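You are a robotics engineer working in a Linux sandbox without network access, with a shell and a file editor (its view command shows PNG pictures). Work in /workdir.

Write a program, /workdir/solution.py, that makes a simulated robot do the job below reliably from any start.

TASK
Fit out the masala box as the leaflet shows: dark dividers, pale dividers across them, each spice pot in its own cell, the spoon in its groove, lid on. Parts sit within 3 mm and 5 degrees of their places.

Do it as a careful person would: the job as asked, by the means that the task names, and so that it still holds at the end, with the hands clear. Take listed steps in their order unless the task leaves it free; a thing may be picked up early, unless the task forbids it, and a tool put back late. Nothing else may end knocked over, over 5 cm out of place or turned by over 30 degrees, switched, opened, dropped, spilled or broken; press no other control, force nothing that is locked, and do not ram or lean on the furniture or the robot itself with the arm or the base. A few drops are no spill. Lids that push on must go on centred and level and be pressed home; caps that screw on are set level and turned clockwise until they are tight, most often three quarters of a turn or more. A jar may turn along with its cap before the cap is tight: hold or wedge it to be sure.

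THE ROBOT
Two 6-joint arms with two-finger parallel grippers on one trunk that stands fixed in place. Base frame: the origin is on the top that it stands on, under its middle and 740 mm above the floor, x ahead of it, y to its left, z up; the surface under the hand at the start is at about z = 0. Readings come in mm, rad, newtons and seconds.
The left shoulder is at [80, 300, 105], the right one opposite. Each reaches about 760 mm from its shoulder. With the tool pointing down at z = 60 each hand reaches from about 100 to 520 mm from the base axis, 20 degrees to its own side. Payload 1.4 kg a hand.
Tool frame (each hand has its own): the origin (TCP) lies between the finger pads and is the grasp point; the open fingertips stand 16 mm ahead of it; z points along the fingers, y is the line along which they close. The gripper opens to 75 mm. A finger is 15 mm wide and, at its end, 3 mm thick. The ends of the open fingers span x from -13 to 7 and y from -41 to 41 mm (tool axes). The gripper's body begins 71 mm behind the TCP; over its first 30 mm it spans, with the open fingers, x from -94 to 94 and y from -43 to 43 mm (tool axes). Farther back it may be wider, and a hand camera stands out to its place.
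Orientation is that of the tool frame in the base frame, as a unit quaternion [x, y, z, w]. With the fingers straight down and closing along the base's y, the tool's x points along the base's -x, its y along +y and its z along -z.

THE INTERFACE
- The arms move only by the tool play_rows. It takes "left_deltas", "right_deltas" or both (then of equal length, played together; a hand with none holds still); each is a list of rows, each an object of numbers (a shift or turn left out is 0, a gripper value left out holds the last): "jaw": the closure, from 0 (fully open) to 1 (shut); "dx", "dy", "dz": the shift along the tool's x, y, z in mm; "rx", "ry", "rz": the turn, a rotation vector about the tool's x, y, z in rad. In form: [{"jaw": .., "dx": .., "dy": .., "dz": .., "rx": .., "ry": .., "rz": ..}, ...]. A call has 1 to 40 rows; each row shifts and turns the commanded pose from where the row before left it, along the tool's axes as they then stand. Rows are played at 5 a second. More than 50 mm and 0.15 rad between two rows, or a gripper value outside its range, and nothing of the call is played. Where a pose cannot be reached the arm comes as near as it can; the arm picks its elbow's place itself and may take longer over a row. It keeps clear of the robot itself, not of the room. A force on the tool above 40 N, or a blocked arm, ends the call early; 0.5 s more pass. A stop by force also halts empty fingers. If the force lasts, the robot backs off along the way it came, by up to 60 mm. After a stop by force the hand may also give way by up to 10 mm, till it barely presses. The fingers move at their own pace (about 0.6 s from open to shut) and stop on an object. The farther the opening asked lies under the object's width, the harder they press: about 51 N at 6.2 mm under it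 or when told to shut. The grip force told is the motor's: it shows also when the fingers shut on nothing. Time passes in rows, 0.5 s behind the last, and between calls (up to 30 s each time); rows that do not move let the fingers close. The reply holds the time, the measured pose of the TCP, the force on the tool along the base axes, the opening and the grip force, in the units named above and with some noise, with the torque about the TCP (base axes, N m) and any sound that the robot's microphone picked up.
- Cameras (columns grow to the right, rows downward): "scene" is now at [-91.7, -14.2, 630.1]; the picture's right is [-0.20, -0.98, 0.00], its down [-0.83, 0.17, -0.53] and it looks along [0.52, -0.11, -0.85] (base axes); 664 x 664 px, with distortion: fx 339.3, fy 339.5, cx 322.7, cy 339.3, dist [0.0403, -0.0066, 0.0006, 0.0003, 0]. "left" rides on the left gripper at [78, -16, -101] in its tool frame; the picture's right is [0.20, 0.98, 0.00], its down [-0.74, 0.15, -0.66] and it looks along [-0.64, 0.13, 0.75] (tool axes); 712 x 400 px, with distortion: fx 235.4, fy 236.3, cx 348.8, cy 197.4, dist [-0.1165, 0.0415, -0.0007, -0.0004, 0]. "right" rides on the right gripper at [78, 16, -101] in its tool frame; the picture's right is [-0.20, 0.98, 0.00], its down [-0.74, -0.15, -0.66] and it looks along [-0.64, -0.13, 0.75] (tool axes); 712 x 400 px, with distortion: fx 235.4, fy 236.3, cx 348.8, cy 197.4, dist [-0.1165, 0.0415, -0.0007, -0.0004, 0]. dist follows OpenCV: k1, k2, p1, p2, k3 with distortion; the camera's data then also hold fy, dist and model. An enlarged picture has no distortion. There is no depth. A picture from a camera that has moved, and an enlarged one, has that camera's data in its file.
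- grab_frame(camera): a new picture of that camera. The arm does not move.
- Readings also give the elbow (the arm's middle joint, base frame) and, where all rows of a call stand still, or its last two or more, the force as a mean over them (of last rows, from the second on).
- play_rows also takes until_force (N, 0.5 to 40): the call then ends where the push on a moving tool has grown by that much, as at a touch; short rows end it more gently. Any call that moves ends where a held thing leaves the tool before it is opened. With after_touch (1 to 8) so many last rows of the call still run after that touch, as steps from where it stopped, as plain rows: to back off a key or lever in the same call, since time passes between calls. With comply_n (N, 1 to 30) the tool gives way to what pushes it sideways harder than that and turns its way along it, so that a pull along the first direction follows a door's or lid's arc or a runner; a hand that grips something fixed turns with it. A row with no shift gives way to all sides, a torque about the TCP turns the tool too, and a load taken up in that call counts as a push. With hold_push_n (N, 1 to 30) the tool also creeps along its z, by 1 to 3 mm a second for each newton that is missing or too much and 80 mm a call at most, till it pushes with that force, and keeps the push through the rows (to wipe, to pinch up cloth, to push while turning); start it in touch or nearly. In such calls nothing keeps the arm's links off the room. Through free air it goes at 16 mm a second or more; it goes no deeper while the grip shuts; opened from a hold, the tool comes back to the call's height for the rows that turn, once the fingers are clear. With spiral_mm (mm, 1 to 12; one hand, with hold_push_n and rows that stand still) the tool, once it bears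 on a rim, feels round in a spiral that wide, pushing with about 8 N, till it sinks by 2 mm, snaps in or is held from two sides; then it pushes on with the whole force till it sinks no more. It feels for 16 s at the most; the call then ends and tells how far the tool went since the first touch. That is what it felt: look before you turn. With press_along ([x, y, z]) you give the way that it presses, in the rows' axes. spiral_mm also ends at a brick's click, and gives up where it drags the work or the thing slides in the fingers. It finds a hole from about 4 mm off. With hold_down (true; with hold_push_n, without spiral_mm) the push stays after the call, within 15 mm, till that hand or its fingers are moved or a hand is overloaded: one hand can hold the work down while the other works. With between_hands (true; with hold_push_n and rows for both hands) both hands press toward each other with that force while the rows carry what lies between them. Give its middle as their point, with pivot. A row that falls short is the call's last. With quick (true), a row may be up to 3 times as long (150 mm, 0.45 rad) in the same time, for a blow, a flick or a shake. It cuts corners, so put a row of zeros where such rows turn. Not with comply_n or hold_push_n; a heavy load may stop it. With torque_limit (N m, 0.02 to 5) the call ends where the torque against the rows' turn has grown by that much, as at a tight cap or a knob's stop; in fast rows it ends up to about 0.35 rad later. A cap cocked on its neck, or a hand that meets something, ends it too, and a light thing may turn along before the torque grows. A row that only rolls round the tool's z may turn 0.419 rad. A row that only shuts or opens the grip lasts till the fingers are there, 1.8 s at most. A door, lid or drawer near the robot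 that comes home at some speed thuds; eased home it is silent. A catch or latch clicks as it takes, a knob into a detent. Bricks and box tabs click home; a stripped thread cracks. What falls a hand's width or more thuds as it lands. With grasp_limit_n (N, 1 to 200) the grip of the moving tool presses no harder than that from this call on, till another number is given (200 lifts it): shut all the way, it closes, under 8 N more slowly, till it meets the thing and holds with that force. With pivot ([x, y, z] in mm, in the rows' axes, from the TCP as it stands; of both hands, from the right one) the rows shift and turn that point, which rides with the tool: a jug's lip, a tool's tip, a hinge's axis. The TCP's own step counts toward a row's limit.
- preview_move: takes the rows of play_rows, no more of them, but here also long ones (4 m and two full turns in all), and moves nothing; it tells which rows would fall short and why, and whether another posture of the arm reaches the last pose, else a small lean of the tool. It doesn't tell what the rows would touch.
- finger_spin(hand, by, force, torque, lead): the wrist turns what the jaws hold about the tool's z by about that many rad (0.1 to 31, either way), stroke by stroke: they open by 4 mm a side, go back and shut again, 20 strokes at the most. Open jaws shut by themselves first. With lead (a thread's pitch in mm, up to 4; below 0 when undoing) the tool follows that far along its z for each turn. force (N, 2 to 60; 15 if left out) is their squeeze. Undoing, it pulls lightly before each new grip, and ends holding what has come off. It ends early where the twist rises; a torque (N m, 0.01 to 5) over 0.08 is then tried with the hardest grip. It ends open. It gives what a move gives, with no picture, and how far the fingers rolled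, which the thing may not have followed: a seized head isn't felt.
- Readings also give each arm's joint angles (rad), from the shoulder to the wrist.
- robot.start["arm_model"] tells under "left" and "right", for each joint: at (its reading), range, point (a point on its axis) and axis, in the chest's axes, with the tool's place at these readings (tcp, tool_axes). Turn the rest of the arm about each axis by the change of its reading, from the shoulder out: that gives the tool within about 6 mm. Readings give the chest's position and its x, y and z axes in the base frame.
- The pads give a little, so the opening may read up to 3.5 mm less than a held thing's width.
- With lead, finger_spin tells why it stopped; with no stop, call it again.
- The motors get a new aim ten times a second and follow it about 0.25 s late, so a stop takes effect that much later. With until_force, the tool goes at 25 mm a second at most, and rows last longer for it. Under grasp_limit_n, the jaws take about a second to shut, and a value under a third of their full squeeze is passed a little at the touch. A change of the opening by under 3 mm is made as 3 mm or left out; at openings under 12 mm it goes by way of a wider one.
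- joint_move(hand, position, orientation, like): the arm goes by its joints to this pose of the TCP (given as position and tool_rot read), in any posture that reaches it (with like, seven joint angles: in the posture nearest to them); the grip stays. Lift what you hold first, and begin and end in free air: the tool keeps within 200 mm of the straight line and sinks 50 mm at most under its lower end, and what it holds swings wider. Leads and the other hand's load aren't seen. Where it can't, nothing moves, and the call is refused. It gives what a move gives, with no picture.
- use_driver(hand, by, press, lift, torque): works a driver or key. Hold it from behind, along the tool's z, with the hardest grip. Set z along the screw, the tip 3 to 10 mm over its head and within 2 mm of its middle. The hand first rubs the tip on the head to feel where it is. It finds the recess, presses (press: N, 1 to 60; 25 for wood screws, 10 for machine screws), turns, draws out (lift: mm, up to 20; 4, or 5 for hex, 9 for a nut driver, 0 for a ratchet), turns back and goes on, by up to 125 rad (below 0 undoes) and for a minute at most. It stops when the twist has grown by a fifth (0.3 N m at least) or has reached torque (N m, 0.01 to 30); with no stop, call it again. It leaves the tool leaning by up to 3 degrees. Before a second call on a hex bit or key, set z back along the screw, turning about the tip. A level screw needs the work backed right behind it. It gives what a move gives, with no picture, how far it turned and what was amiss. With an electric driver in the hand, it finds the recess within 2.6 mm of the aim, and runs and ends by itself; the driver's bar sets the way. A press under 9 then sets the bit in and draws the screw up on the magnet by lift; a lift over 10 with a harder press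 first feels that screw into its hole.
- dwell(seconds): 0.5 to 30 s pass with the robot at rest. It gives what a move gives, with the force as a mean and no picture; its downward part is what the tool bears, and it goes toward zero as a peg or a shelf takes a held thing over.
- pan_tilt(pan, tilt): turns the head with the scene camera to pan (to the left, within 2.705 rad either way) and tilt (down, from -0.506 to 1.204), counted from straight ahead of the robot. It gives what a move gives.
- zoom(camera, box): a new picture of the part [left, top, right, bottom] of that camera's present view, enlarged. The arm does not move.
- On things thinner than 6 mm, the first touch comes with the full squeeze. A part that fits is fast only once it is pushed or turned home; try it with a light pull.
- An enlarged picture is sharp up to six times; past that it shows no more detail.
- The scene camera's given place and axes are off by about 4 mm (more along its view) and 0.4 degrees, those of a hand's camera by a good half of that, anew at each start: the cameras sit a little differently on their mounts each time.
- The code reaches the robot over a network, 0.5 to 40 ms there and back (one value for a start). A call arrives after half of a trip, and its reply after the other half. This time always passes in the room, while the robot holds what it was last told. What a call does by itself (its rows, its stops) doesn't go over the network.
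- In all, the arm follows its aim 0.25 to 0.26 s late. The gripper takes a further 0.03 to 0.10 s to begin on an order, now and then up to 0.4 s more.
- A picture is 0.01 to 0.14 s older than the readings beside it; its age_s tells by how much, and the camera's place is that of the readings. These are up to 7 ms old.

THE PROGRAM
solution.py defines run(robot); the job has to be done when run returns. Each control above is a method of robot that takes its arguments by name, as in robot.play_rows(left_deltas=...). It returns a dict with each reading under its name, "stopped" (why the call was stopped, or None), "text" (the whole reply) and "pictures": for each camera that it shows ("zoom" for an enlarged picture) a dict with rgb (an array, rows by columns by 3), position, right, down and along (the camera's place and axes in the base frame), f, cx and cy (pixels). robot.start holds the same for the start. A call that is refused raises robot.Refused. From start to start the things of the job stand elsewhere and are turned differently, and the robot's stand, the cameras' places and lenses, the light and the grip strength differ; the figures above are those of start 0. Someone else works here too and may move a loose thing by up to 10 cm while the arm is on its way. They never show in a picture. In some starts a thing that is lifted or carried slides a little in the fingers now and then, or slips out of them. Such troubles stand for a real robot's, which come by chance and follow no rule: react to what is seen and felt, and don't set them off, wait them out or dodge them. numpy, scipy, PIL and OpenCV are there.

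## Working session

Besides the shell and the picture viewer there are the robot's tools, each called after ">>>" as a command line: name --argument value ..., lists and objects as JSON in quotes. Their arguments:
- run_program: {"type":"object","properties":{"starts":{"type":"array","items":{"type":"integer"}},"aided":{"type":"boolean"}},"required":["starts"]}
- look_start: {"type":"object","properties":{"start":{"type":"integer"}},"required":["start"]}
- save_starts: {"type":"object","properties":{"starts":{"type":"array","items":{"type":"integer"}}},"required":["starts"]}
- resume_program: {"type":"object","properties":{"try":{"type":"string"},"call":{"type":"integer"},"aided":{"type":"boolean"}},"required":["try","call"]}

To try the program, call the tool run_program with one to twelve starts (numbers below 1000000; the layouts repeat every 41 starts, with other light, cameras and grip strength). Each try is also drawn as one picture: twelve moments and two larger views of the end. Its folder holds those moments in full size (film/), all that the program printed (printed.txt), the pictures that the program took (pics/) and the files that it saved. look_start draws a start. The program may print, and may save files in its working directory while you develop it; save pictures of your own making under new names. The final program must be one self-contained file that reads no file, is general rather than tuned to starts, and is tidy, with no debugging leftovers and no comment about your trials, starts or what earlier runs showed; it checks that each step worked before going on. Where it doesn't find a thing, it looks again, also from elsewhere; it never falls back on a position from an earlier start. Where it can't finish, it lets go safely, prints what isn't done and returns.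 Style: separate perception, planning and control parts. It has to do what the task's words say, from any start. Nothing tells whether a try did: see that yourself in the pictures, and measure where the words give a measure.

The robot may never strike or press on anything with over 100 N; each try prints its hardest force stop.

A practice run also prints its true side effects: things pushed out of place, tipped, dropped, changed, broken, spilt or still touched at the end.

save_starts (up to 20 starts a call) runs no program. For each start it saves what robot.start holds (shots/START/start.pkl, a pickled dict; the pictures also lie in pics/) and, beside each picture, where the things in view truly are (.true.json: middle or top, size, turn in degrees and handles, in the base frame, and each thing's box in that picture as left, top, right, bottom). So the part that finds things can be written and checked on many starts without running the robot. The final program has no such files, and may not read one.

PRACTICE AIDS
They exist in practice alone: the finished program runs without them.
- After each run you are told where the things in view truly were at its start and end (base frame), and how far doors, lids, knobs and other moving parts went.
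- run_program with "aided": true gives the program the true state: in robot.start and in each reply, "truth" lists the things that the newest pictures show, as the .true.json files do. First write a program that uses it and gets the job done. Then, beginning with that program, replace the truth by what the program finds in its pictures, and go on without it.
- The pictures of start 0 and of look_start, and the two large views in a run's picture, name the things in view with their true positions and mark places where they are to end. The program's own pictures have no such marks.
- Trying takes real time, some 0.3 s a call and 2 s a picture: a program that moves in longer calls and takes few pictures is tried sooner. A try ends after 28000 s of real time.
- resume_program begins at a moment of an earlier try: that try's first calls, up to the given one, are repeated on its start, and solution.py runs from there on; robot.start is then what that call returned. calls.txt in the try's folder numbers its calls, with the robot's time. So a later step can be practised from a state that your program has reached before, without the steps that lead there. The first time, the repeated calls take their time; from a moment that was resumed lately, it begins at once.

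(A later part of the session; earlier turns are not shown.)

```bash
cd /workdir && cat dev/s/30_arms.py dev/s/35_world.py dev/s/40_fitting.py
```

```text
# ======================================================================================
# The arms: kinematics, bulk, and the model of what their readings leave out
# ======================================================================================

BASES = {"left": np.array([60.0, 300.0, 0.0]), "right": np.array([60.0, -300.0, 0.0])}
SHOULDER, UPPER_ARM, FOREARM, WRIST = np.array([20.0, 0, 105]), 264.0, np.array([245.0, 0, 60]), 74.0
WRIST_IN_TOOL = np.array([-44.0, 0, -166.3])
TOOL_AXES = np.array([[0, 0, 1.0], [0, 1, 0], [-1, 0, 0]])
JOINT_LOW = np.array([-2.5, -1.45, 0.42, -1.53, -1.53, -2.05])
JOINT_HIGH = np.array([2.5, 2.0, 3.0, 1.53, 1.53, 2.05])
FULL_OPENING, FINGERTIP = 75.0, 16.0


def pointing(heading, tilt=0.0):
    """The tool's axes with the fingers down, then tilted out towards the heading."""
    return rz(heading) @ ry(np.pi - tilt)


def joints_for(hand, tool):
    """The joint angles that put the tool at this pose, or None."""
    centre = apply(tool, WRIST_IN_TOOL) - BASES[hand]
    swing = np.arctan2(centre[1], centre[0])
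    M = rz(-swing) @ tool[:3, :3] @ TOOL_AXES.T
    pitch = np.arctan2(-M[2, 0], M[0, 0])
    out = np.hypot(*centre[:2]) - WRIST * np.cos(pitch) - SHOULDER[0]
    up = centre[2] + WRIST * np.sin(pitch) - SHOULDER[2]
    forearm = np.linalg.norm(FOREARM)
    cosine = (out ** 2 + up ** 2 - UPPER_ARM ** 2 - forearm ** 2) / (2 * UPPER_ARM * forearm)
    if abs(cosine) > 1:
        return None
    bend = np.arccos(cosine)
    shoulder = np.arctan2(out, up) - np.arctan2(forearm * np.sin(bend), UPPER_ARM + forearm * cosine)
    elbow = bend + np.arctan2(FOREARM[2], FOREARM[0])
    return np.array([swing, shoulder, elbow, pitch - shoulder - elbow + np.pi / 2,
                     np.arcsin(np.clip(M[1, 0], -1, 1)), np.arctan2(-M[1, 2], M[1, 1])])


def joint_room(q):
    """How far the joints are from their limits."""
    return -1.0 if q is None else min((q - JOINT_LOW).min(), (JOINT_HIGH - q).min())


def links(hand, q):
    """The places of shoulder, elbow and wrist, and the tool's pose."""
    R = rz(q[0])
    shoulder = BASES[hand] + R @ SHOULDER
    R = R @ ry(q[1])
    elbow = shoulder + R[:, 2] * UPPER_ARM
    R = R @ ry(q[2] - np.pi / 2)
    wrist = elbow + R @ FOREARM
    R = R @ ry(q[3])
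    centre = wrist + R[:, 0] * WRIST
    R = R @ rz(q[4]) @ rx(q[5]) @ TOOL_AXES
    return shoulder, elbow, wrist, pose(R, centre - R @ WRIST_IN_TOOL)


def tool_at(hand, q):
    return links(hand, q)[3]


def finger_points(opening):
    """Points on both fingers' surfaces, in the tool's frame."""
    points = []
    for z, back, thick in ((16, -5, 3), (9, -10, 4.5), (1, -16, 6), (-11, -26, 9), (-24, -38, 14),
                           (-40, -52, 19), (-55, -65, 25)):
        for x, y in ((8, 0), (8, thick), (back / 2, 0.8 * thick), (back, 0), (back, 0.5 * thick)):
            points += [(x, side * (opening / 2 + y), z) for side in (-1, 1)]
    return np.array(points, float)


def body_balls(hand):
    """Balls (x, y, z, radius) that cover the gripper's body and camera, in the tool's frame."""
    side = -1 if hand == "left" else 1
    body = np.c_[grid((-78, -37, 4), (-30, 0, 30), (-82, -108)), np.full(18, 19.0)]
    return np.vstack([body, [(82, 17 * side, -105, 23), (50, 10 * side, -120, 18), (20, 0, -128, 18),
                             (-44, 0, -130, 42), (*WRIST_IN_TOOL, 46)]])


def arm_balls(hand, q):
    """Balls that cover the links, from the upper arm to the wrist."""
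    shoulder, elbow, wrist, _ = links(hand, q)
    knee = elbow + rz(q[0]) @ ry(q[1] + q[2] - np.pi / 2) @ (60, 0, 60)
    upper = [(*(shoulder + (elbow - shoulder) * t), r) for t, r in ((0.3, 40), (0.55, 42), (0.8, 55), (1, 58))]
    lower = [(*(knee + (wrist - knee) * t), r) for t, r in ((0, 52), (0.33, 42), (0.66, 42), (1, 48))]
    return np.array(upper + lower)


class ArmModel:
    """What one arm's readings leave out, learnt from what its camera sees.

    The unknowns are an offset of each joint, the give of shoulder, elbow and wrist under the
    arm's weight, and a shift of the base against the scene camera's view.
    """

    PLAY = spread(0.6, 0.12)

    def __init__(self, hand):
        self.hand = hand
        self.values = np.zeros(12)
        self.cov = np.diag(np.r_[np.array([1.5, 1.5, 1.5, 2.5, 2.5, 2.5, 0.7, 0.7, 0.4]) * DEG, 7, 7, 3] ** 2)

    def _offsets(self, q, values):
        shoulder, elbow, wrist, tool = links(self.hand, q)
        weight, outward = apply(tool, (-30, 0, -110)), rz(q[0])[:, 0]
        levers = np.array([(weight - joint) @ outward for joint in (shoulder, elbow, wrist)]) / (300, 300, 100)
        return values[:6] + np.r_[0, values[6:9] * levers, 0, 0]

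    def _true(self, q, values):
        return shift(*values[9:]) @ tool_at(self.hand, q + self._offsets(q, values))

    def true(self, q):
        """Where the tool truly is when the joints read q."""
        return self._true(q, self.values)

    def joints(self, tool):
        """What the joints read when the tool truly is at this pose, or None."""
        q = joints_for(self.hand, shift(*-self.values[9:]) @ tool)
        return q if q is None else q - self._offsets(q - self._offsets(q, self.values), self.values)

    def _slopes(self, q):
        here = self.true(q)
        return np.array([change(here, self._true(q, self.values + step)) for step in 1e-3 * np.eye(12)]).T / 1e-3

    def doubt(self, q):
        """The covariance of the tool's true pose, in the tool's axes."""
        slopes = self._slopes(q)
        return slopes @ self.cov @ slopes.T + self.PLAY

    def learn(self, q, known, seen, noise):
        """Takes in that a thing whose pose is known, to the given covariance, appeared at the pose seen."""
        carry = adjoint(inv(known) @ self.true(q))
        H = carry @ self._slopes(q)
        S = H @ self.cov @ H.T + noise + carry @ self.PLAY @ carry.T
        miss = -change(known, seen)
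        surprise = miss @ np.linalg.solve(S, miss)
        if surprise < 60:
            gain = self.cov @ H.T @ np.linalg.inv(S)
            self.values += gain @ miss
            self.cov -= gain @ H @ self.cov
        return surprise < 60


class Arm:
    """One arm as it was last read, what it was last told, and its camera."""

    def __init__(self, hand, start):
        self.hand, self.model = hand, ArmModel(hand)
        self.read(start)
        picture = start["pictures"][hand]
        self.lens, self.mount = Lens(picture), inv(self.reading) @ camera_pose(picture)
        self.aim, self.aim_sure = self.reading, False
        self.park = np.r_[self.q[0], -30 * DEG, 74 * DEG, 46 * DEG, 0, 0]
        self.calibrated = False

    def read(self, reply):
        self.reading = pose(Rotation.from_quat(reply[f"{self.hand}_tool_rot"]).as_matrix(),
                            reply[f"{self.hand}_position"])
        angles, side = reply[f"{self.hand}_joint angles"], -1 if self.hand == "left" else 1
        self.q = np.array([side * angles[0], angles[1], angles[3], angles[4],
                           -side * (angles[5] - np.pi / 2), side * angles[6]])
        self.opening = reply[f"{self.hand}_opening"]
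        self.force = np.array(reply[f"{self.hand}_ft_force"], float)

    @property
    def pose(self):
        """Where the tool truly is, as far as that is known."""
        return self.model.true(self.q) @ inv(tool_at(self.hand, self.q)) @ self.reading

    @property
    def parked(self):
        return np.abs(self.q - self.park).max() < 0.1

    def reading_at(self, tool):
        """What the tool's pose reads when it truly is at this pose."""
        q = self.model.joints(tool)
        if q is None:
            raise Trouble(f"the {self.hand} arm cannot reach that far")
        return tool_at(self.hand, q)


# ======================================================================================
# What is known about the table
# ======================================================================================

class Thing:
    """A part with its pose. place is counted from its base: another thing, an arm, or None for the table."""

    def __init__(self, name, kind, shape, base=None, place=None):
        self.name, self.kind, self.shape = name, kind, shape
        self.base, self.place = base, place
        self.doubt, self.gripped = 1.0, None

    @property
    def known(self):
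        return self.place is not None and (not isinstance(self.base, Thing) or self.base.known)

    @property
    def pose(self):
        return self.place if self.base is None else self.base.pose @ self.place

    def put(self, base, place, doubt=1.0):
        self.base, self.place, self.doubt = base, place, doubt


class World:
    def __init__(self):
        self.box, self.lid = Thing("box", "box", BOX), Thing("lid", "lid", LID)
        self.rack, self.leaflet = Thing("divider rack", "rack", RACK), Thing("leaflet", "leaflet", LEAFLET)
        self.rest = Thing("spoon rest", "rest", SPOON_REST)
        self.spoon = Thing("spoon", "spoon", SPOON, self.rest, shift(z=SPOON_REST_HEIGHT))
        self.dividers = [Thing(f"{kind} divider", kind, DARK if kind == "dark" else PALE, self.rack, place)
                         for kind, place in RACKED]
        self.pots = {colour: Thing(f"{colour} pot", "pot", POT) for colour in CELLS}
        self.things = [self.leaflet, self.box, self.lid, self.rack, self.rest, self.spoon,
                       *self.dividers, *self.pots.values()]
        self.table = np.vstack([circle(70, 0, 8)[:, :2] + (x, base[1]) for base in BASES.values() for x in (-180, 60)])

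    def on(self, base):
        return [thing for thing in self.things if thing.base is base and thing.place is not None]

    def group(self, thing):
        """The shapes of a thing and of what it carries, with their poses in its frame."""
        return [(thing.shape, np.eye(4))] + [(part.shape, part.place) for part in self.on(thing)]

    def around(self, thing=None):
        """The shapes and poses of all that is known, but for this thing and what it carries."""
        return [(other.shape, other.pose) for other in self.things
                if other.known and (thing is None or thing not in (other, other.base))]

    def widen_table(self, points):
        self.table = cv2.convexHull(np.vstack([self.table, points]).astype(np.float32))[:, 0]

    def inside_table(self, points):
        """How far each point lies inside the table's edge, seen from above."""
        sides = np.roll(self.table, -1, 0) - self.table
        inward = sides[:, ::-1] * (-1, 1) / np.linalg.norm(sides, axis=1)[:, None]
        return (points[:, :2] @ inward.T - (self.table * inward).sum(1)).min(1)


# ======================================================================================
# Perception: pictures, and fitting the parts' edges to them
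# ======================================================================================

def camera_pose(picture):
    axes = np.array([picture["right"], picture["down"], picture["along"]]).T
    return pose(Rotation.from_matrix(axes).as_matrix(), picture["position"])


class Lens:
    def __init__(self, picture):
        self.size = np.array(picture["rgb"].shape[1::-1])
        self.f = np.array([picture["f"], picture.get("fy", picture["f"])])
        self.centre = np.array([picture["cx"], picture["cy"]])
        self.dist = np.array(picture.get("dist", np.zeros(5)), float)

    def pixels(self, points):
        """Pixels of points in the camera's axes; those behind or beside it land far outside."""
        x, y = np.moveaxis(points[..., :2] / np.maximum(points[..., 2:], 1e-3), -1, 0)
        k1, k2, p1, p2, k3 = self.dist
        r = np.minimum(x * x + y * y, 5.0)
        gain = 1 + r * (k1 + r * (k2 + r * k3))
        bent = np.stack([x * gain + 2 * p1 * x * y + p2 * (r + 2 * x * x),
                         y * gain + 2 * p2 * x * y + p1 * (r + 2 * y * y)], -1)
        return np.where(points[..., 2:] > 5, np.clip(bent * self.f + self.centre, -9999, 9999), -9999.0)

    def rays(self, pixels):
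        K = np.array([[self.f[0], 0, self.centre[0]], [0, self.f[1], self.centre[1]], [0, 0, 1]])
        plane = cv2.undistortPoints(np.array(pixels, float)[:, None], K, self.dist)[:, 0]
        return np.c_[plane, np.ones(len(plane))]

    def shows(self, pixels, border=4):
        return ((pixels > border) & (pixels < self.size - 1 - border)).all(-1)


def chroma(logs):
    """Red and blue against green, which the light's strength does not change."""
    return logs[..., [0, 2]] - logs[..., 1:2]


def sample(image, pixels):
    pixels = pixels.astype(np.float32)
    values = cv2.remap(image, pixels[..., 0], pixels[..., 1], cv2.INTER_LINEAR, borderMode=cv2.BORDER_REPLICATE)
    return values.reshape(*pixels.shape[:2], -1)


class View:
    """A picture, the pose of its camera, and a mask of where the robot is in the way."""

    def __init__(self, picture, camera, table_chroma=None):
        self.lens, self.camera = Lens(picture), camera
        self.light = cv2.GaussianBlur(picture["rgb"].astype(np.float32) + 8, (0, 0), 0.6)
        self.logs = np.log(self.light)
        self.covered = np.zeros(self.logs.shape[:2], np.uint8)
        if table_chroma is not None:
            self.mark_table(table_chroma)

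    def mark_table(self, table_chroma):
        """Rates each pixel from 0, the table's colour, to 1, that of something else."""
        unlike = np.linalg.norm(chroma(cv2.GaussianBlur(self.logs, (0, 0), 0.7)) - table_chroma, axis=-1)
        self.foreign = np.clip((unlike - 0.14) / 0.22, 0, 1).astype(np.float32)

    def project(self, points):
        return self.lens.pixels(apply(inv(self.camera), points))

    def on_level(self, pixels, z=0.0):
        """The points at height z that these pixels show."""
        rays = self.lens.rays(pixels) @ self.camera[:3, :3].T
        return self.camera[:3, 3] + rays * ((z - self.camera[2, 3]) / np.minimum(rays[:, 2:], -1e-3))

    def cover(self, points, margin=3.0):
        """Masks the convex hull of these points."""
        local = apply(inv(self.camera), points)
        pixels = self.lens.pixels(local[local[:, 2] > 5])
        if len(pixels) >= 3:
            hull = cv2.convexHull(np.round(pixels).astype(np.int32))
            cv2.fillConvexPoly(self.covered, hull, 1)
            cv2.polylines(self.covered, [hull], True, 1, max(1, int(2 * margin)))

    def open_at(self, pixels):
        inside = self.lens.shows(pixels)
        column, row = np.moveaxis(np.where(inside[..., None], pixels, 0).astype(int), -1, 0)
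        return inside & (self.covered[row, column] == 0)


def hidden_by(solids, eye, points, skin=0.08):
    """Whether any of the solids, each a shape and its pose, hides each point from the eye."""
    hidden = np.zeros(len(points), bool)
    for shape, T in solids:
        back = inv(T)
        hidden |= shape.hides(apply(back, eye), apply(back, points), skin)
    return hidden


def edge_peaks(image, pixels, normals, reach, stride, polarity=None, count=4):
    """The strongest steps of an image along each normal: their offsets in pixels and their sizes.

    Without a polarity any step counts, and its size is taken in proportion to the brightness.
    """
    offsets = np.arange(-reach - 2, reach + 3) * stride
    line = pixels[:, None] + offsets[:, None] * normals[:, None]
    along = (normals[:, ::-1] * (-stride, stride))[:, None]
    profile = sum(sample(image, line + k * along) for k in range(-2, 3)) / 5
    step = profile[:, 2:] - profile[:, :-2]
    size = np.linalg.norm(step, axis=2) if polarity is None else step[..., 0] * polarity[:, None]
    before, here, after = size[:, :-2], size[:, 1:-1], size[:, 2:]
    peak = (here > before) & (here >= after) & (here > 0)
    between_pixels = np.where(peak, 0.5 * (before - after) / np.minimum(before - 2 * here + after, -1e-9), 0)
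    if polarity is None:
        here = np.linalg.norm(np.log(profile[:, 3:-1] / profile[:, 1:-3]), axis=2)
    best = np.argsort(-here * peak, axis=1)[:, :count]
    return (np.take_along_axis(offsets[2:-2] + stride * between_pixels, best, 1),
            np.take_along_axis(here * peak, best, 1))


class Fit:
    """Finds the pose of a rigid group of parts from their edges in one or more views.

    parts are shapes with their poses in the group's frame, others are solids that stand around.
    guess and cov tell what is known beforehand. The result is in pose; score tells from 0 to 1
    how well the edges were met, count how many points of them were in view, and noise is the
    covariance that the pictures alone leave.
    """

    def __init__(self, views, parts, guess, cov, others=(), starts=120):
        self.views, self.parts, self.others = views, parts, list(others)
        self.guess, self.cov, self.pose = guess, cov, guess
        self.score, self.count, self.noise = 0.0, 0, cov
        self.random = np.random.default_rng(0)
        # Silhouettes against the table lead from a rough guess; all the edges finish.
        search = cov
        for _ in range(2 if self._swing(cov) > 7 else 0):
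            if self._step(True, search, starts):
                search = search / 6
        while self._swing(search) > 5 and self._step(False, search, starts):
            search = search / 4
        for narrower, tries in ((1, starts), (16, starts // 6), (100, 1)):
            if not self._step(False, search / narrower, tries):
                self.score = 0.0

    def _swing(self, cov):
        """By how many pixels the edges move, typically, within this covariance."""
        slopes = [self._edges(view, 150)[3] for view in self.views]
        return max((np.sqrt(np.mean((J @ cov * J).sum(1))) for J in slopes if len(J)), default=0.0)

    def _solids(self):
        return [(shape, self.pose @ T) for shape, T in self.parts] + self.others

    def _edges(self, view, most):
        """The edge points in view: pixels, normals, and how each moves along its normal with the pose."""
        eye, points, tangents = view.camera[:3, 3], [], []
        for shape, T in self.parts:
            p, t = shape.outline(apply(inv(self.pose @ T), eye))
            points.append(apply(T, p))
            tangents.append(t @ T[:3, :3].T)
        points, tangents = np.vstack(points), np.vstack(tangents)
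        to_camera = inv(view.camera) @ self.pose
        keep = np.flatnonzero(view.open_at(view.lens.pixels(apply(to_camera, points))))
        keep = self.random.permutation(keep)[:3 * most]
        keep = keep[~hidden_by(self._solids(), eye, apply(self.pose, points[keep]))][:most]
        points, tangents = points[keep], tangents[keep]
        pixels = view.lens.pixels(apply(to_camera, points))
        moves = np.stack([view.lens.pixels(apply(to_camera, points + 0.01 * axis)) - pixels
                          for axis in np.eye(3)], 1) / 0.01
        along = np.einsum("ni,nij->nj", tangents, moves)
        normals = along[:, ::-1] * (1, -1) / (np.linalg.norm(along, axis=1)[:, None] + 1e-9)
        slopes = np.einsum("nij,nj->ni", moves, normals)
        return points, pixels, normals, np.c_[slopes, np.cross(points, slopes)]

    def _matches(self, view, by_silhouette, search, most):
        """For each edge point in view: its slopes, and the offsets and worth of the steps it may lie on."""
        _, pixels, normals, J = self._edges(view, 3 * most if by_silhouette else most)
        if len(J) < 4:
            return None
        reach = 3 * np.sqrt(np.percentile((J @ search * J).sum(1), 90)) + 3
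        if not by_silhouette:
            stride = max(1.0, reach / 20)
            image = view.light if stride < 1.3 else cv2.GaussianBlur(view.light, (0, 0), 0.5 * stride)
            offsets, sizes = edge_peaks(image, pixels, normals, int(reach / stride), stride, count=5)
            return J, offsets, sizes ** 2 / (sizes ** 2 + 0.06 ** 2)
        gap = max(2.0, view.lens.f[0] / 300)
        behind, ahead = (hidden_by(self._solids(), view.camera[:3, 3], view.on_level(pixels + s * gap * normals, 0.2), 0)
                         for s in (-1, 1))
        rim = behind != ahead
        if rim.sum() < 25:
            return None
        stride = max(1.0, reach / 30)
        image = cv2.GaussianBlur(view.foreign, (0, 0), 0.6 * stride)
        offsets, sizes = edge_peaks(image, pixels[rim], normals[rim], int(reach / stride), stride,
                                    np.where(ahead[rim], 1, -1), 5)
        return J[rim], offsets, sizes ** 2 / (sizes ** 2 + 0.2 ** 2)

    def _step(self, by_silhouette, search, tries):
        """Slides the edges onto the pictures' steps from many starts and keeps the best outcome."""
        found = [self._matches(view, by_silhouette, search, 350 if tries > 1 else 1500) for view in self.views]
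        found = [match for match in found if match]
        if not found:
            return False
        J, offsets, worth = (np.vstack(part) for part in zip(*found))
        prior, so_far = np.linalg.inv(self.cov), change(self.guess, self.pose)
        moves = self.random.normal(size=(tries, 6)) @ np.linalg.cholesky(search).T * 1.2
        moves[0] = 0
        swing = np.sqrt(np.mean((J @ search * J).sum(1)))
        finest = max(2.0 if by_silhouette else 1.0, swing / 6)
        products = (J[:, :, None] * J[:, None]).reshape(len(J), 36)
        for width in np.geomspace(max(swing / 1.5, finest), finest, 7):
            misses = offsets - (moves @ J.T)[..., None]
            weights = worth / (1 + (misses / width) ** 2) ** 2
            nearest = weights.argmax(2)[..., None]
            weights, misses = (np.take_along_axis(part, nearest, 2)[..., 0] for part in (weights, misses))
            trust = min(1.0, 300 / len(J)) / width ** 2
            information = trust * (weights @ products).reshape(-1, 6, 6)
            pull = trust * (weights * misses) @ J - (so_far + moves) @ prior
            moves += np.linalg.solve(information + prior, pull[..., None])[..., 0]
        total = so_far + moves
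        best = np.argmax(weights.mean(1) - 0.002 * (total @ prior * total).sum(1))
        self.pose = self.pose @ twist(moves[best])
        self.score, self.count = weights[best].mean(), len(J)
        self.noise = np.linalg.inv(information[best] + 1e-4 * prior)
        return True
```

```bash
cd /workdir && cat dev/s/45_search.py dev/s/50_eyes.py
```

```text
# ======================================================================================
# Perception: finding the parts from afar, by their colours on a top-down map
# ======================================================================================

# Red and blue against green, and brightness against the table's, all as logarithms.
POT_COLOURS = {"yellow": (0.29, -1.39, 0.22), "red": (1.07, -0.14, -0.79), "green": (-0.22, -0.71, 0.08),
               "black": (0.09, -0.06, -0.78), "white": (0.02, -0.05, 0.49), "brown": (0.33, -0.35, -0.48),
               "orange": (0.69, -0.72, -0.21), "pink": (0.63, 0.19, -0.2), "beige": (0.12, -0.3, 0.29)}
MATERIALS = {"wood": ((0.36, -0.29, -0.7), (0.17, 0.17, 0.6)), "pale": ((0.15, -0.34, 0.1), (0.17, 0.17, 0.35)),
             "dark": ((0.1, -0.12, -1.2), (0.25, 0.25, 0.45)), "paper": ((0.02, -0.07, 0.35), (0.09, 0.09, 0.4))}


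def table_colour(view):
    """The commonest chroma in front of the robot, and the brightness that goes with it."""
    pixels = view.project(grid(np.arange(0, 600, 8), np.arange(-500, 500, 8), [0]))
    logs = sample(view.logs, pixels[None, view.open_at(pixels)])[0]
    tints = chroma(logs)
    counts, reds, blues = np.histogram2d(*tints.T, bins=50, range=((-1, 1), (-1, 1)))
    red, blue = np.unravel_index(cv2.blur(counts, (3, 3)).argmax(), counts.shape)
    alike = np.hypot(*(tints - (reds[red] + 0.02, blues[blue] + 0.02)).T) < 0.1
    return np.median(tints[alike], 0), np.median(logs[alike, 1])


def frame_of(x, y, width):
    """The four strips that lie round a rectangle of these half sizes."""
    return [(-x - width, x + width, s * y, s * (y + width)) for s in (-1, 1)] + \
           [(s * x, s * (x + width), -y, y) for s in (-1, 1)]


def pattern_of(thing, world):
    """How a thing looks from above: the height to look at, and strips that show or lack a material."""
    if thing.kind == "box":
        return 20, [("wood", 1.0, frame_of(76, 92, 16)), ("foreign", 0.7, [(-70, 70, -85, 85)]),
                    ("wood", -0.7, frame_of(110, 126, 12))]
    if thing.kind == "lid":
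        return 24, [("wood", 1.0, frame_of(86, 102, 12)), ("wood", -0.3, frame_of(112, 128, 10)),
                    ("wood", -1.0, [(-62, 62, 22, 78), (-62, 62, -78, -22)])]
    if thing.kind == "leaflet":
        return 0, [("paper", 1.0, [(3, 110, -195, 195)]), ("paper", -1.0, [(-30, -6, -210, 210)]),
                   ("paper", -0.5, [(-20, 70, 235, 265), (-20, 70, -265, -235)])]
    if thing.kind == "rack":
        strips = [(part.kind, 0.3, [(-85, 85, part.place[1, 3] - 5, part.place[1, 3] + 5)]) for part in world.on(thing)]
        return 20, strips + [("foreign", 0.5, [(-50, 50, -45, 45)]), ("foreign", -0.5, frame_of(100, 62, 10))]
    if thing.kind == "rest":
        return 12, [("pale", 1.0, [(-52, 52, -4, 4)]), ("foreign", 0.3, [(-38, 38, -11, 11)]),
                    ("foreign", -1.0, frame_of(64, 24, 10))]
    raise ValueError(thing.kind)


class TopView:
    """A view laid out as a map at one height."""

    CELL, LOW, HIGH = 3.0, np.array([-200.0, -850.0]), np.array([950.0, 900.0])

    def __init__(self, view, z, brightness):
        x, y = np.meshgrid(*(np.arange(a, b, self.CELL) for a, b in zip(self.LOW, self.HIGH)))
        self.points = np.stack([x, y, np.full_like(x, z)], -1)
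        pixels = view.project(self.points)
        logs = sample(view.logs, pixels)
        self.open = view.open_at(pixels)
        self.colour = np.dstack([chroma(logs), logs[..., 1] - brightness])
        self.foreign = sample(view.foreign, pixels)[..., 0]

    def material(self, name):
        if name == "foreign":
            share = self.foreign
        else:
            middle, width = MATERIALS[name]
            share = np.exp(-0.5 * (((self.colour - middle) / width) ** 2).sum(-1))
        return np.where(self.open, share, 0.3).astype(np.float32)

    def table_points(self):
        """The outline of the largest patch of the table's colour."""
        bare = cv2.morphologyEx((self.open & (self.foreign < 0.1)).astype(np.uint8), cv2.MORPH_OPEN, np.ones((5, 5)))
        _, labels, stats, _ = cv2.connectedComponentsWithStats(bare)
        large = 1 + np.flatnonzero(stats[1:, cv2.CC_STAT_AREA] * self.CELL ** 2 > 100 ** 2)
        return self.points[np.isin(labels, large)][:, :2]

    def _peaks(self, scores, count, gap):
        scores = scores.copy()
        for _ in range(count):
            row, column = np.unravel_index(scores.argmax(), scores.shape)
            yield scores[row, column], row, column
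            cv2.circle(scores, (int(column), int(row)), int(gap / self.CELL), -9, -1)

    def places(self, pattern, allowed, count=3):
        """The poses at which a pattern fits best."""
        reach = int(1.42 * max(np.abs(strips).max() for _, _, strips in pattern) / self.CELL) + 1
        offsets = np.stack(np.meshgrid(*[np.arange(-reach, reach + 1) * self.CELL] * 2), -1)
        maps = {name: self.material(name) for name, _, _ in pattern}
        yaws, scores = np.arange(0, 360, 6) * DEG, []
        for yaw in yaws:
            x, y = np.moveaxis(offsets @ rz(yaw)[:2, :2], -1, 0)
            kernels = dict.fromkeys(maps, 0.0)
            for name, weight, strips in pattern:
                inside = np.any([((x - a) * (x - b) <= 0) & ((y - c) * (y - d) <= 0) for a, b, c, d in strips], 0)
                kernels[name] = kernels[name] + weight * inside / inside.sum()
            scores.append(sum(cv2.filter2D(maps[name], -1, kernels[name].astype(np.float32)) for name in maps))
        best, which = np.where(allowed, np.max(scores, 0), -9).astype(np.float32), np.argmax(scores, 0)
        return [flat(*self.points[row, column, :2], yaws[which[row, column]])
                for _, row, column in self._peaks(best, count, 30)]

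    def discs(self, allowed, count):
        """The places that look most like a pot's top: an even disc that differs from what lies round it."""
        offsets = np.arange(-12, 13) * self.CELL
        radius = np.hypot(*np.meshgrid(offsets, offsets))
        disc, ring = (((a <= radius) & (radius <= b)).astype(np.float32) for a, b in ((0, 17), (28, 35)))
        disc, ring = disc / disc.sum(), ring / ring.sum()
        colour = (self.colour * (1, 1, 0.6)).astype(np.float32)
        inner = cv2.filter2D(colour, -1, disc)
        uneven = np.sqrt(np.maximum(cv2.filter2D(colour ** 2, -1, disc) - inner ** 2, 0).sum(-1))
        foreign = self.material("foreign")
        scores = cv2.filter2D(foreign, -1, disc) - cv2.filter2D(foreign, -1, ring) - 1.5 * uneven
        peaks = self._peaks(np.where(allowed & self.open, scores, -9).astype(np.float32), count, 36)
        return [flat(*self.points[row, column, :2]) for score, row, column in peaks if score > 0.05]


def top_colour(view, pot, brightness):
    """The colour of a pot's top at this pose, or None where too little of it shows."""
    pixels = view.project(apply(pot, np.vstack([circle(r, POT_HEIGHT, r * 2) for r in (5, 11, 17)])))
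    shown = view.open_at(pixels)
    if shown.mean() < 0.3:
        return None
    logs = np.median(sample(view.logs, pixels[None, shown])[0], 0)
    return np.r_[chroma(logs), logs[1] - brightness]


def colour_gap(colour, name):
    return np.linalg.norm((colour - POT_COLOURS[name]) * (1, 0.8, 0.5))


# ======================================================================================
# Perception: the cameras at work
# ======================================================================================

class FingerOutline:
    """The open fingers' silhouette as their own camera sees it, in the tool's frame."""

    CORNERS = np.array([(-39.0, 0.8, -29.4), (-3.15, -1.4, 10.2), (7.0, -0.65, 12.6), (8.8, 1.5, 12.7),
                        (8.9, 6.3, -14.6), (9.15, 17.3, -41.5)])

    def __init__(self, opening):
        points, tangents = [], []
        for a, b, count in zip(self.CORNERS, self.CORNERS[1:], (32, 6, 2, 20, 24)):
            for side in (np.array([1, 1, 1]), np.array([1, -1, 1])):
                points.append((a + np.linspace(0.12, 0.88, count)[:, None] * (b - a) + (0, opening / 2, 0)) * side)
                tangents.append(np.tile((b - a) * side, (count, 1)))
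        self.points, self.tangents = np.vstack(points), np.vstack(tangents)

    def outline(self, eye):
        return self.points, self.tangents

    def hides(self, eye, points, skin):
        return np.zeros(len(points), bool)


def alone(shape):
    return [(shape, np.eye(4))]


def cover_ball(view, centre, radius):
    way = centre - view.camera[:3, 3]
    across = np.cross(way, (0.01, 0.02, 1))
    across /= np.linalg.norm(across)
    view.cover(centre + circle(radius, 0, 12)[:, :2] @ (across, np.cross(way, across) / np.linalg.norm(way)), 1)


class Eyes:
    """Takes pictures and keeps the world's things, and the arms' models, in step with them.

    Where a method takes an arm, None stands for the scene camera.
    """

    # The least score at which each kind of thing counts as seen.
    ENOUGH = {"leaflet": 0.7, "box": 0.6, "lid": 0.58, "rack": 0.58, "rest": 0.5, "pot": 0.5,
              "spoon": 0.45, "dark": 0.5, "pale": 0.5}
    # Turns of a thing that its pattern on the map leaves open.
    LOOKALIKES = {"box": (0, 90, 180, 270), "rest": (0, 180)}

    def __init__(self, robot, arms, world):
        self.robot, self.arms, self.world = robot, arms, world
        picture = robot.start["pictures"]["scene"]
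        self.scene_lens, self.scene_given = Lens(picture), camera_pose(picture)
        self.scene_error, self.levelled = np.eye(4), False
        self.table_chroma = None
        self.table_chroma, self.brightness = table_colour(self._view(None, picture))
        self.first_view = self._view(None, picture)
        world.widen_table(TopView(self.first_view, 0, self.brightness).table_points())

    # ---- pictures ----

    def _camera(self, arm):
        return self.scene_given @ self.scene_error if arm is None else arm.pose @ arm.mount

    def _view(self, arm, picture):
        if arm is None:
            self.scene_given = camera_pose(picture)
        view = View(picture, self._camera(arm), self.table_chroma)
        for other in self.arms.values():
            tool, fingers = other.pose, finger_points(other.opening)
            for side in (-1, 1):
                view.cover(apply(tool, fingers[fingers[:, 1] * side > 0]), view.lens.f[0] / 120)
            if other is arm:
                view.cover(apply(tool, grid((-94, -40, 20), (-50, 0, 50), (-56, -100))))
                continue
            body = body_balls(other.hand)
            balls = [*np.c_[apply(tool, body[:, :3]), body[:, 3]], *arm_balls(other.hand, other.q),
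                     *((*BASES[other.hand][:2], z, 48) for z in (40, 100))]
            for *centre, radius in balls:
                cover_ball(view, np.array(centre), radius)
        return view

    def picture(self, arm=None):
        name = "scene" if arm is None else arm.hand
        return self._view(arm, self.robot.grab_frame(camera=name)["pictures"][name])

    def close_up(self, arm, points, most=6.0):
        """An enlarged picture of the region round these points."""
        name, lens = ("scene", self.scene_lens) if arm is None else (arm.hand, arm.lens)
        pixels = np.clip(lens.pixels(apply(inv(self._camera(arm)), points)), 0, lens.size - 1)
        low, high = pixels.min(0), pixels.max(0)
        size = lens.size * np.clip(((high - low + 8) / lens.size).max(), 1 / most, 0.99)
        corner = np.clip((low + high - size) / 2, 0, lens.size - 1 - size)
        box = [int(value) for value in (*corner, *(corner + size))]
        return self._view(arm, self.robot.zoom(camera=name, box=box)["pictures"]["zoom"])

    def look(self, arm, thing):
        """A picture of a thing from the hand, enlarged if the thing is small."""
        if thing.kind in ("pot", "rest", "spoon"):
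            return self.close_up(arm, self._extent(thing, thing.pose, 20))
        return self.picture(arm)

    def _extent(self, thing, at, margin):
        corners = np.vstack([apply(T, shape.corners) for shape, T in self.world.group(thing)])
        return apply(at, grid(*zip(corners.min(0) - (margin, margin, 0), corners.max(0) + (margin, margin, 0))))

    def _doubt(self, arm, at):
        """How unsure a camera's pose is, as a covariance of a pose at which it looks."""
        if arm is None:
            camera = self._camera(None)
            cov = spread(0.5, 0.05) if self.levelled else spread((3, 3, 5), 0.3)
        else:
            camera, cov = arm.pose, arm.model.doubt(arm.q)
        carry = adjoint(inv(at) @ camera)
        return carry @ cov @ carry.T

    def _seen(self, fit, thing, least=60, ease=0.0):
        return fit.score >= self.ENOUGH[thing.kind] - ease and fit.count >= least

    # ---- calibration ----

    def calibrate_mount(self, arm):
        """Finds how the camera sits on the hand from where the open fingers show."""
        fingers = FingerOutline(arm.opening)
        carry = adjoint(arm.mount)
        cov = carry @ spread((2, 2, 3.5), 0.25) @ carry.T
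        views = [self.picture(arm), self.close_up(arm, apply(arm.pose, fingers.points))]
        for view in views:
            view.covered[:] = 0
        fit = Fit(views, alone(fingers), arm.pose, cov, starts=300)
        if fit.score > 0.6:
            arm.mount = inv(fit.pose) @ arm.pose @ arm.mount
        return fit.score > 0.6

    def calibrate_arm(self, arm):
        """Teaches the arm's model from one view of everything that stands on the table."""
        box = self.world.box.pose
        parts = [(shape, inv(box) @ T) for shape, T in self.world.around(self.world.leaflet)]
        fit = Fit([self.picture(arm)], parts, box, self._doubt(arm, box) + spread(0.5, 0.1),
                  alone_at(self.world.leaflet), starts=400)
        return fit.score > 0.5 and fit.count > 300 and arm.model.learn(arm.q, box, fit.pose, fit.noise + spread(0.7, 0.15))

    def _level(self, fit):
        """Corrects the scene camera so that the box, as it was just seen, stands flat on the table."""
        camera = self._camera(None)
        H, cov = adjoint(inv(fit.pose) @ camera)[2:5], spread((3, 3, 5), 0.3)
        gain = cov @ H.T @ np.linalg.inv(H @ cov @ H.T + (fit.noise + spread(0.3, 0.05))[2:5, 2:5])
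        self.scene_error = self.scene_error @ twist(gain @ -change(grounded(fit.pose), fit.pose)[2:5])
        self.levelled = True
        fit.pose = self._camera(None) @ inv(camera) @ fit.pose

    # ---- searching ----

    def survey(self, arm=None, view=None):
        """Looks in one view for all that stands on the table and is not known."""
        view = view or self.picture(arm)
        brightness = self._table_brightness(view)
        if arm is None:
            self.world.widen_table(TopView(view, 0, brightness).table_points())
        for thing in (self.world.box, self.world.leaflet, self.world.lid, self.world.rack, self.world.rest):
            if not thing.known:
                self._search(arm, view, thing, brightness)
                view.camera = self._camera(arm)
        if not all(pot.known for pot in self.world.pots.values()):
            self._search_pots(arm, view, brightness)

    def _table_brightness(self, view):
        bare = (view.foreign < 0.05) & (view.covered == 0)
        return np.median(view.logs[bare, 1]) if bare.sum() > 2000 else self.brightness

    def _unexplained(self, top):
        """Where on a map there is room for something that is not known yet."""
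        points = top.points.reshape(-1, 3)
        free = self.world.inside_table(points) > 0
        for shape, T in self.world.around():
            local = apply(inv(T), points[free])
            outside = np.maximum(shape.bounds[0] - local, local - shape.bounds[1])[:, :2].max(1)
            free[free] = outside > (-20 if shape is LEAFLET else 5)
        return free.reshape(top.open.shape)

    def _search(self, arm, view, thing, brightness):
        height, pattern = pattern_of(thing, self.world)
        top = TopView(view, height, brightness)
        upright = pose(ry(LEAFLET_LEAN if thing.kind == "leaflet" else 0))
        for place in top.places(pattern, self._unexplained(top)):
            near = view if thing.kind == "leaflet" else self.close_up(arm, self._extent(thing, place, 25))
            guesses = [place @ flat(0, 0, turn * DEG) @ upright for turn in self.LOOKALIKES.get(thing.kind, (0,))]
            fits = [Fit([near], self.world.group(thing), guess, spread((7, 7, 1), (0.2, 0.2, 3.5)) + self._doubt(arm, guess),
                        self.world.around(thing)) for guess in guesses]
            fit = max(fits, key=lambda fit: fit.score)
            if self._seen(fit, thing, 150):
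                if thing.kind == "box" and arm is None and not self.levelled:
                    self._level(fit)
                thing.put(None, grounded(fit.pose @ inv(upright)) @ upright)
                return

    def _search_pots(self, arm, view, brightness):
        missing = [colour for colour, pot in self.world.pots.items() if not pot.known]
        top = TopView(view, POT_HEIGHT, brightness)
        top.open &= ~hidden_by(self.world.around(), view.camera[:3, 3], top.points.reshape(-1, 3)).reshape(top.open.shape)
        found = []
        for place in top.discs(self._unexplained(top), len(missing) + 5):
            if len(found) == len(missing):
                break
            if any(apart(place, other) < 45 for other, _ in found):
                continue
            near = self.close_up(arm, apply(place, grid((-50, 50), (-50, 50), (0, POT_HEIGHT))), 5)
            cov = spread((4, 4, 1), (0.2, 0.2, 0.01)) + self._doubt(arm, place)
            fit = Fit([near], alone(POT), place, cov, self.world.around())
            colour = top_colour(near, fit.pose, brightness)
            if fit.score >= self.ENOUGH["pot"] and fit.count > 80 and colour is not None:
                found.append((grounded(fit.pose), colour))
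        gaps = np.array([[colour_gap(colour, name) for name in missing] for _, colour in found]).reshape(-1, len(missing))
        for i, j in zip(*linear_sum_assignment(gaps)):
            if gaps[i, j] < 0.4:
                self.world.pots[missing[j]].put(None, found[i][0])

    # ---- measuring from the hand ----

    def locate(self, arm, views, thing, slack=0.0):
        """The pose at which the hand's camera sees a thing that stands on the table, or None.

        It is off by what the arm's model is off, so the hand reaches it all the better.
        """
        known, size = thing.pose, np.linalg.norm(thing.shape.bounds[1, :2])
        turn = 0.01 if thing.kind == "pot" else (thing.doubt + slack) / size / DEG
        own = spread((thing.doubt + slack, thing.doubt + slack, 0.4), (0.1, 0.1, turn))
        fit = Fit(views, self.world.group(thing), known, own + self._doubt(arm, known), self.world.around(thing))
        self.last_fit = fit
        if not self._seen(fit, thing, ease=0.18):
            return None
        in_tool = inv(arm.pose) @ fit.pose
        arm.model.learn(arm.q, known, fit.pose, fit.noise + own + spread(0.5, (0.1, 0.1, 5 if thing.kind == "pot" else 0.1)))
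        for view in views:
            view.camera = self._camera(arm)
        seen = arm.pose @ in_tool
        thing.put(None, grounded(seen), 1.0)
        return seen

    def refine(self, views, thing, guess, cov):
        """The pose of a single part near this guess, or None."""
        fit = Fit(views, alone(thing.shape), guess, cov, self.world.around(thing))
        self.last_fit = fit
        return fit.pose if self._seen(fit, thing, 30) else None

    def refine_held(self, views, arm, thing):
        """Finds how a thing sits between the fingers, and notices if it has slid there."""
        carry = adjoint(inv(thing.gripped) @ shift(z=9))
        spin = 1.0 if thing.kind == "lid" else 0.0
        firm = carry @ spread((0.5, 0.35, 0.4), 0.5) @ carry.T + spread(0, (0, 0, 0.5 * spin))
        slid = carry @ spread((4, 0.01, 4), (0.01, 5, 0.01)) @ carry.T + spread(0, (0, 0, 4 * spin)) + firm
        fit, wider = (Fit(views, alone(thing.shape), arm.pose @ thing.gripped, cov, self.world.around(thing), starts)
                      for cov, starts in ((firm, 30), (slid, 200)))
        if wider.score > fit.score + 0.07 and self._seen(wider, thing, 30):
            log(f'   SLID {v6(inv(fit.pose) @ wider.pose)}')
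            fit, thing.gripped = wider, inv(arm.pose) @ wider.pose
        if self._seen(fit, thing, 30):
            thing.put(arm, inv(arm.pose) @ fit.pose)
        return self._seen(fit, thing, 30)


def alone_at(thing):
    return [(thing.shape, thing.pose)] if thing.known else []
```

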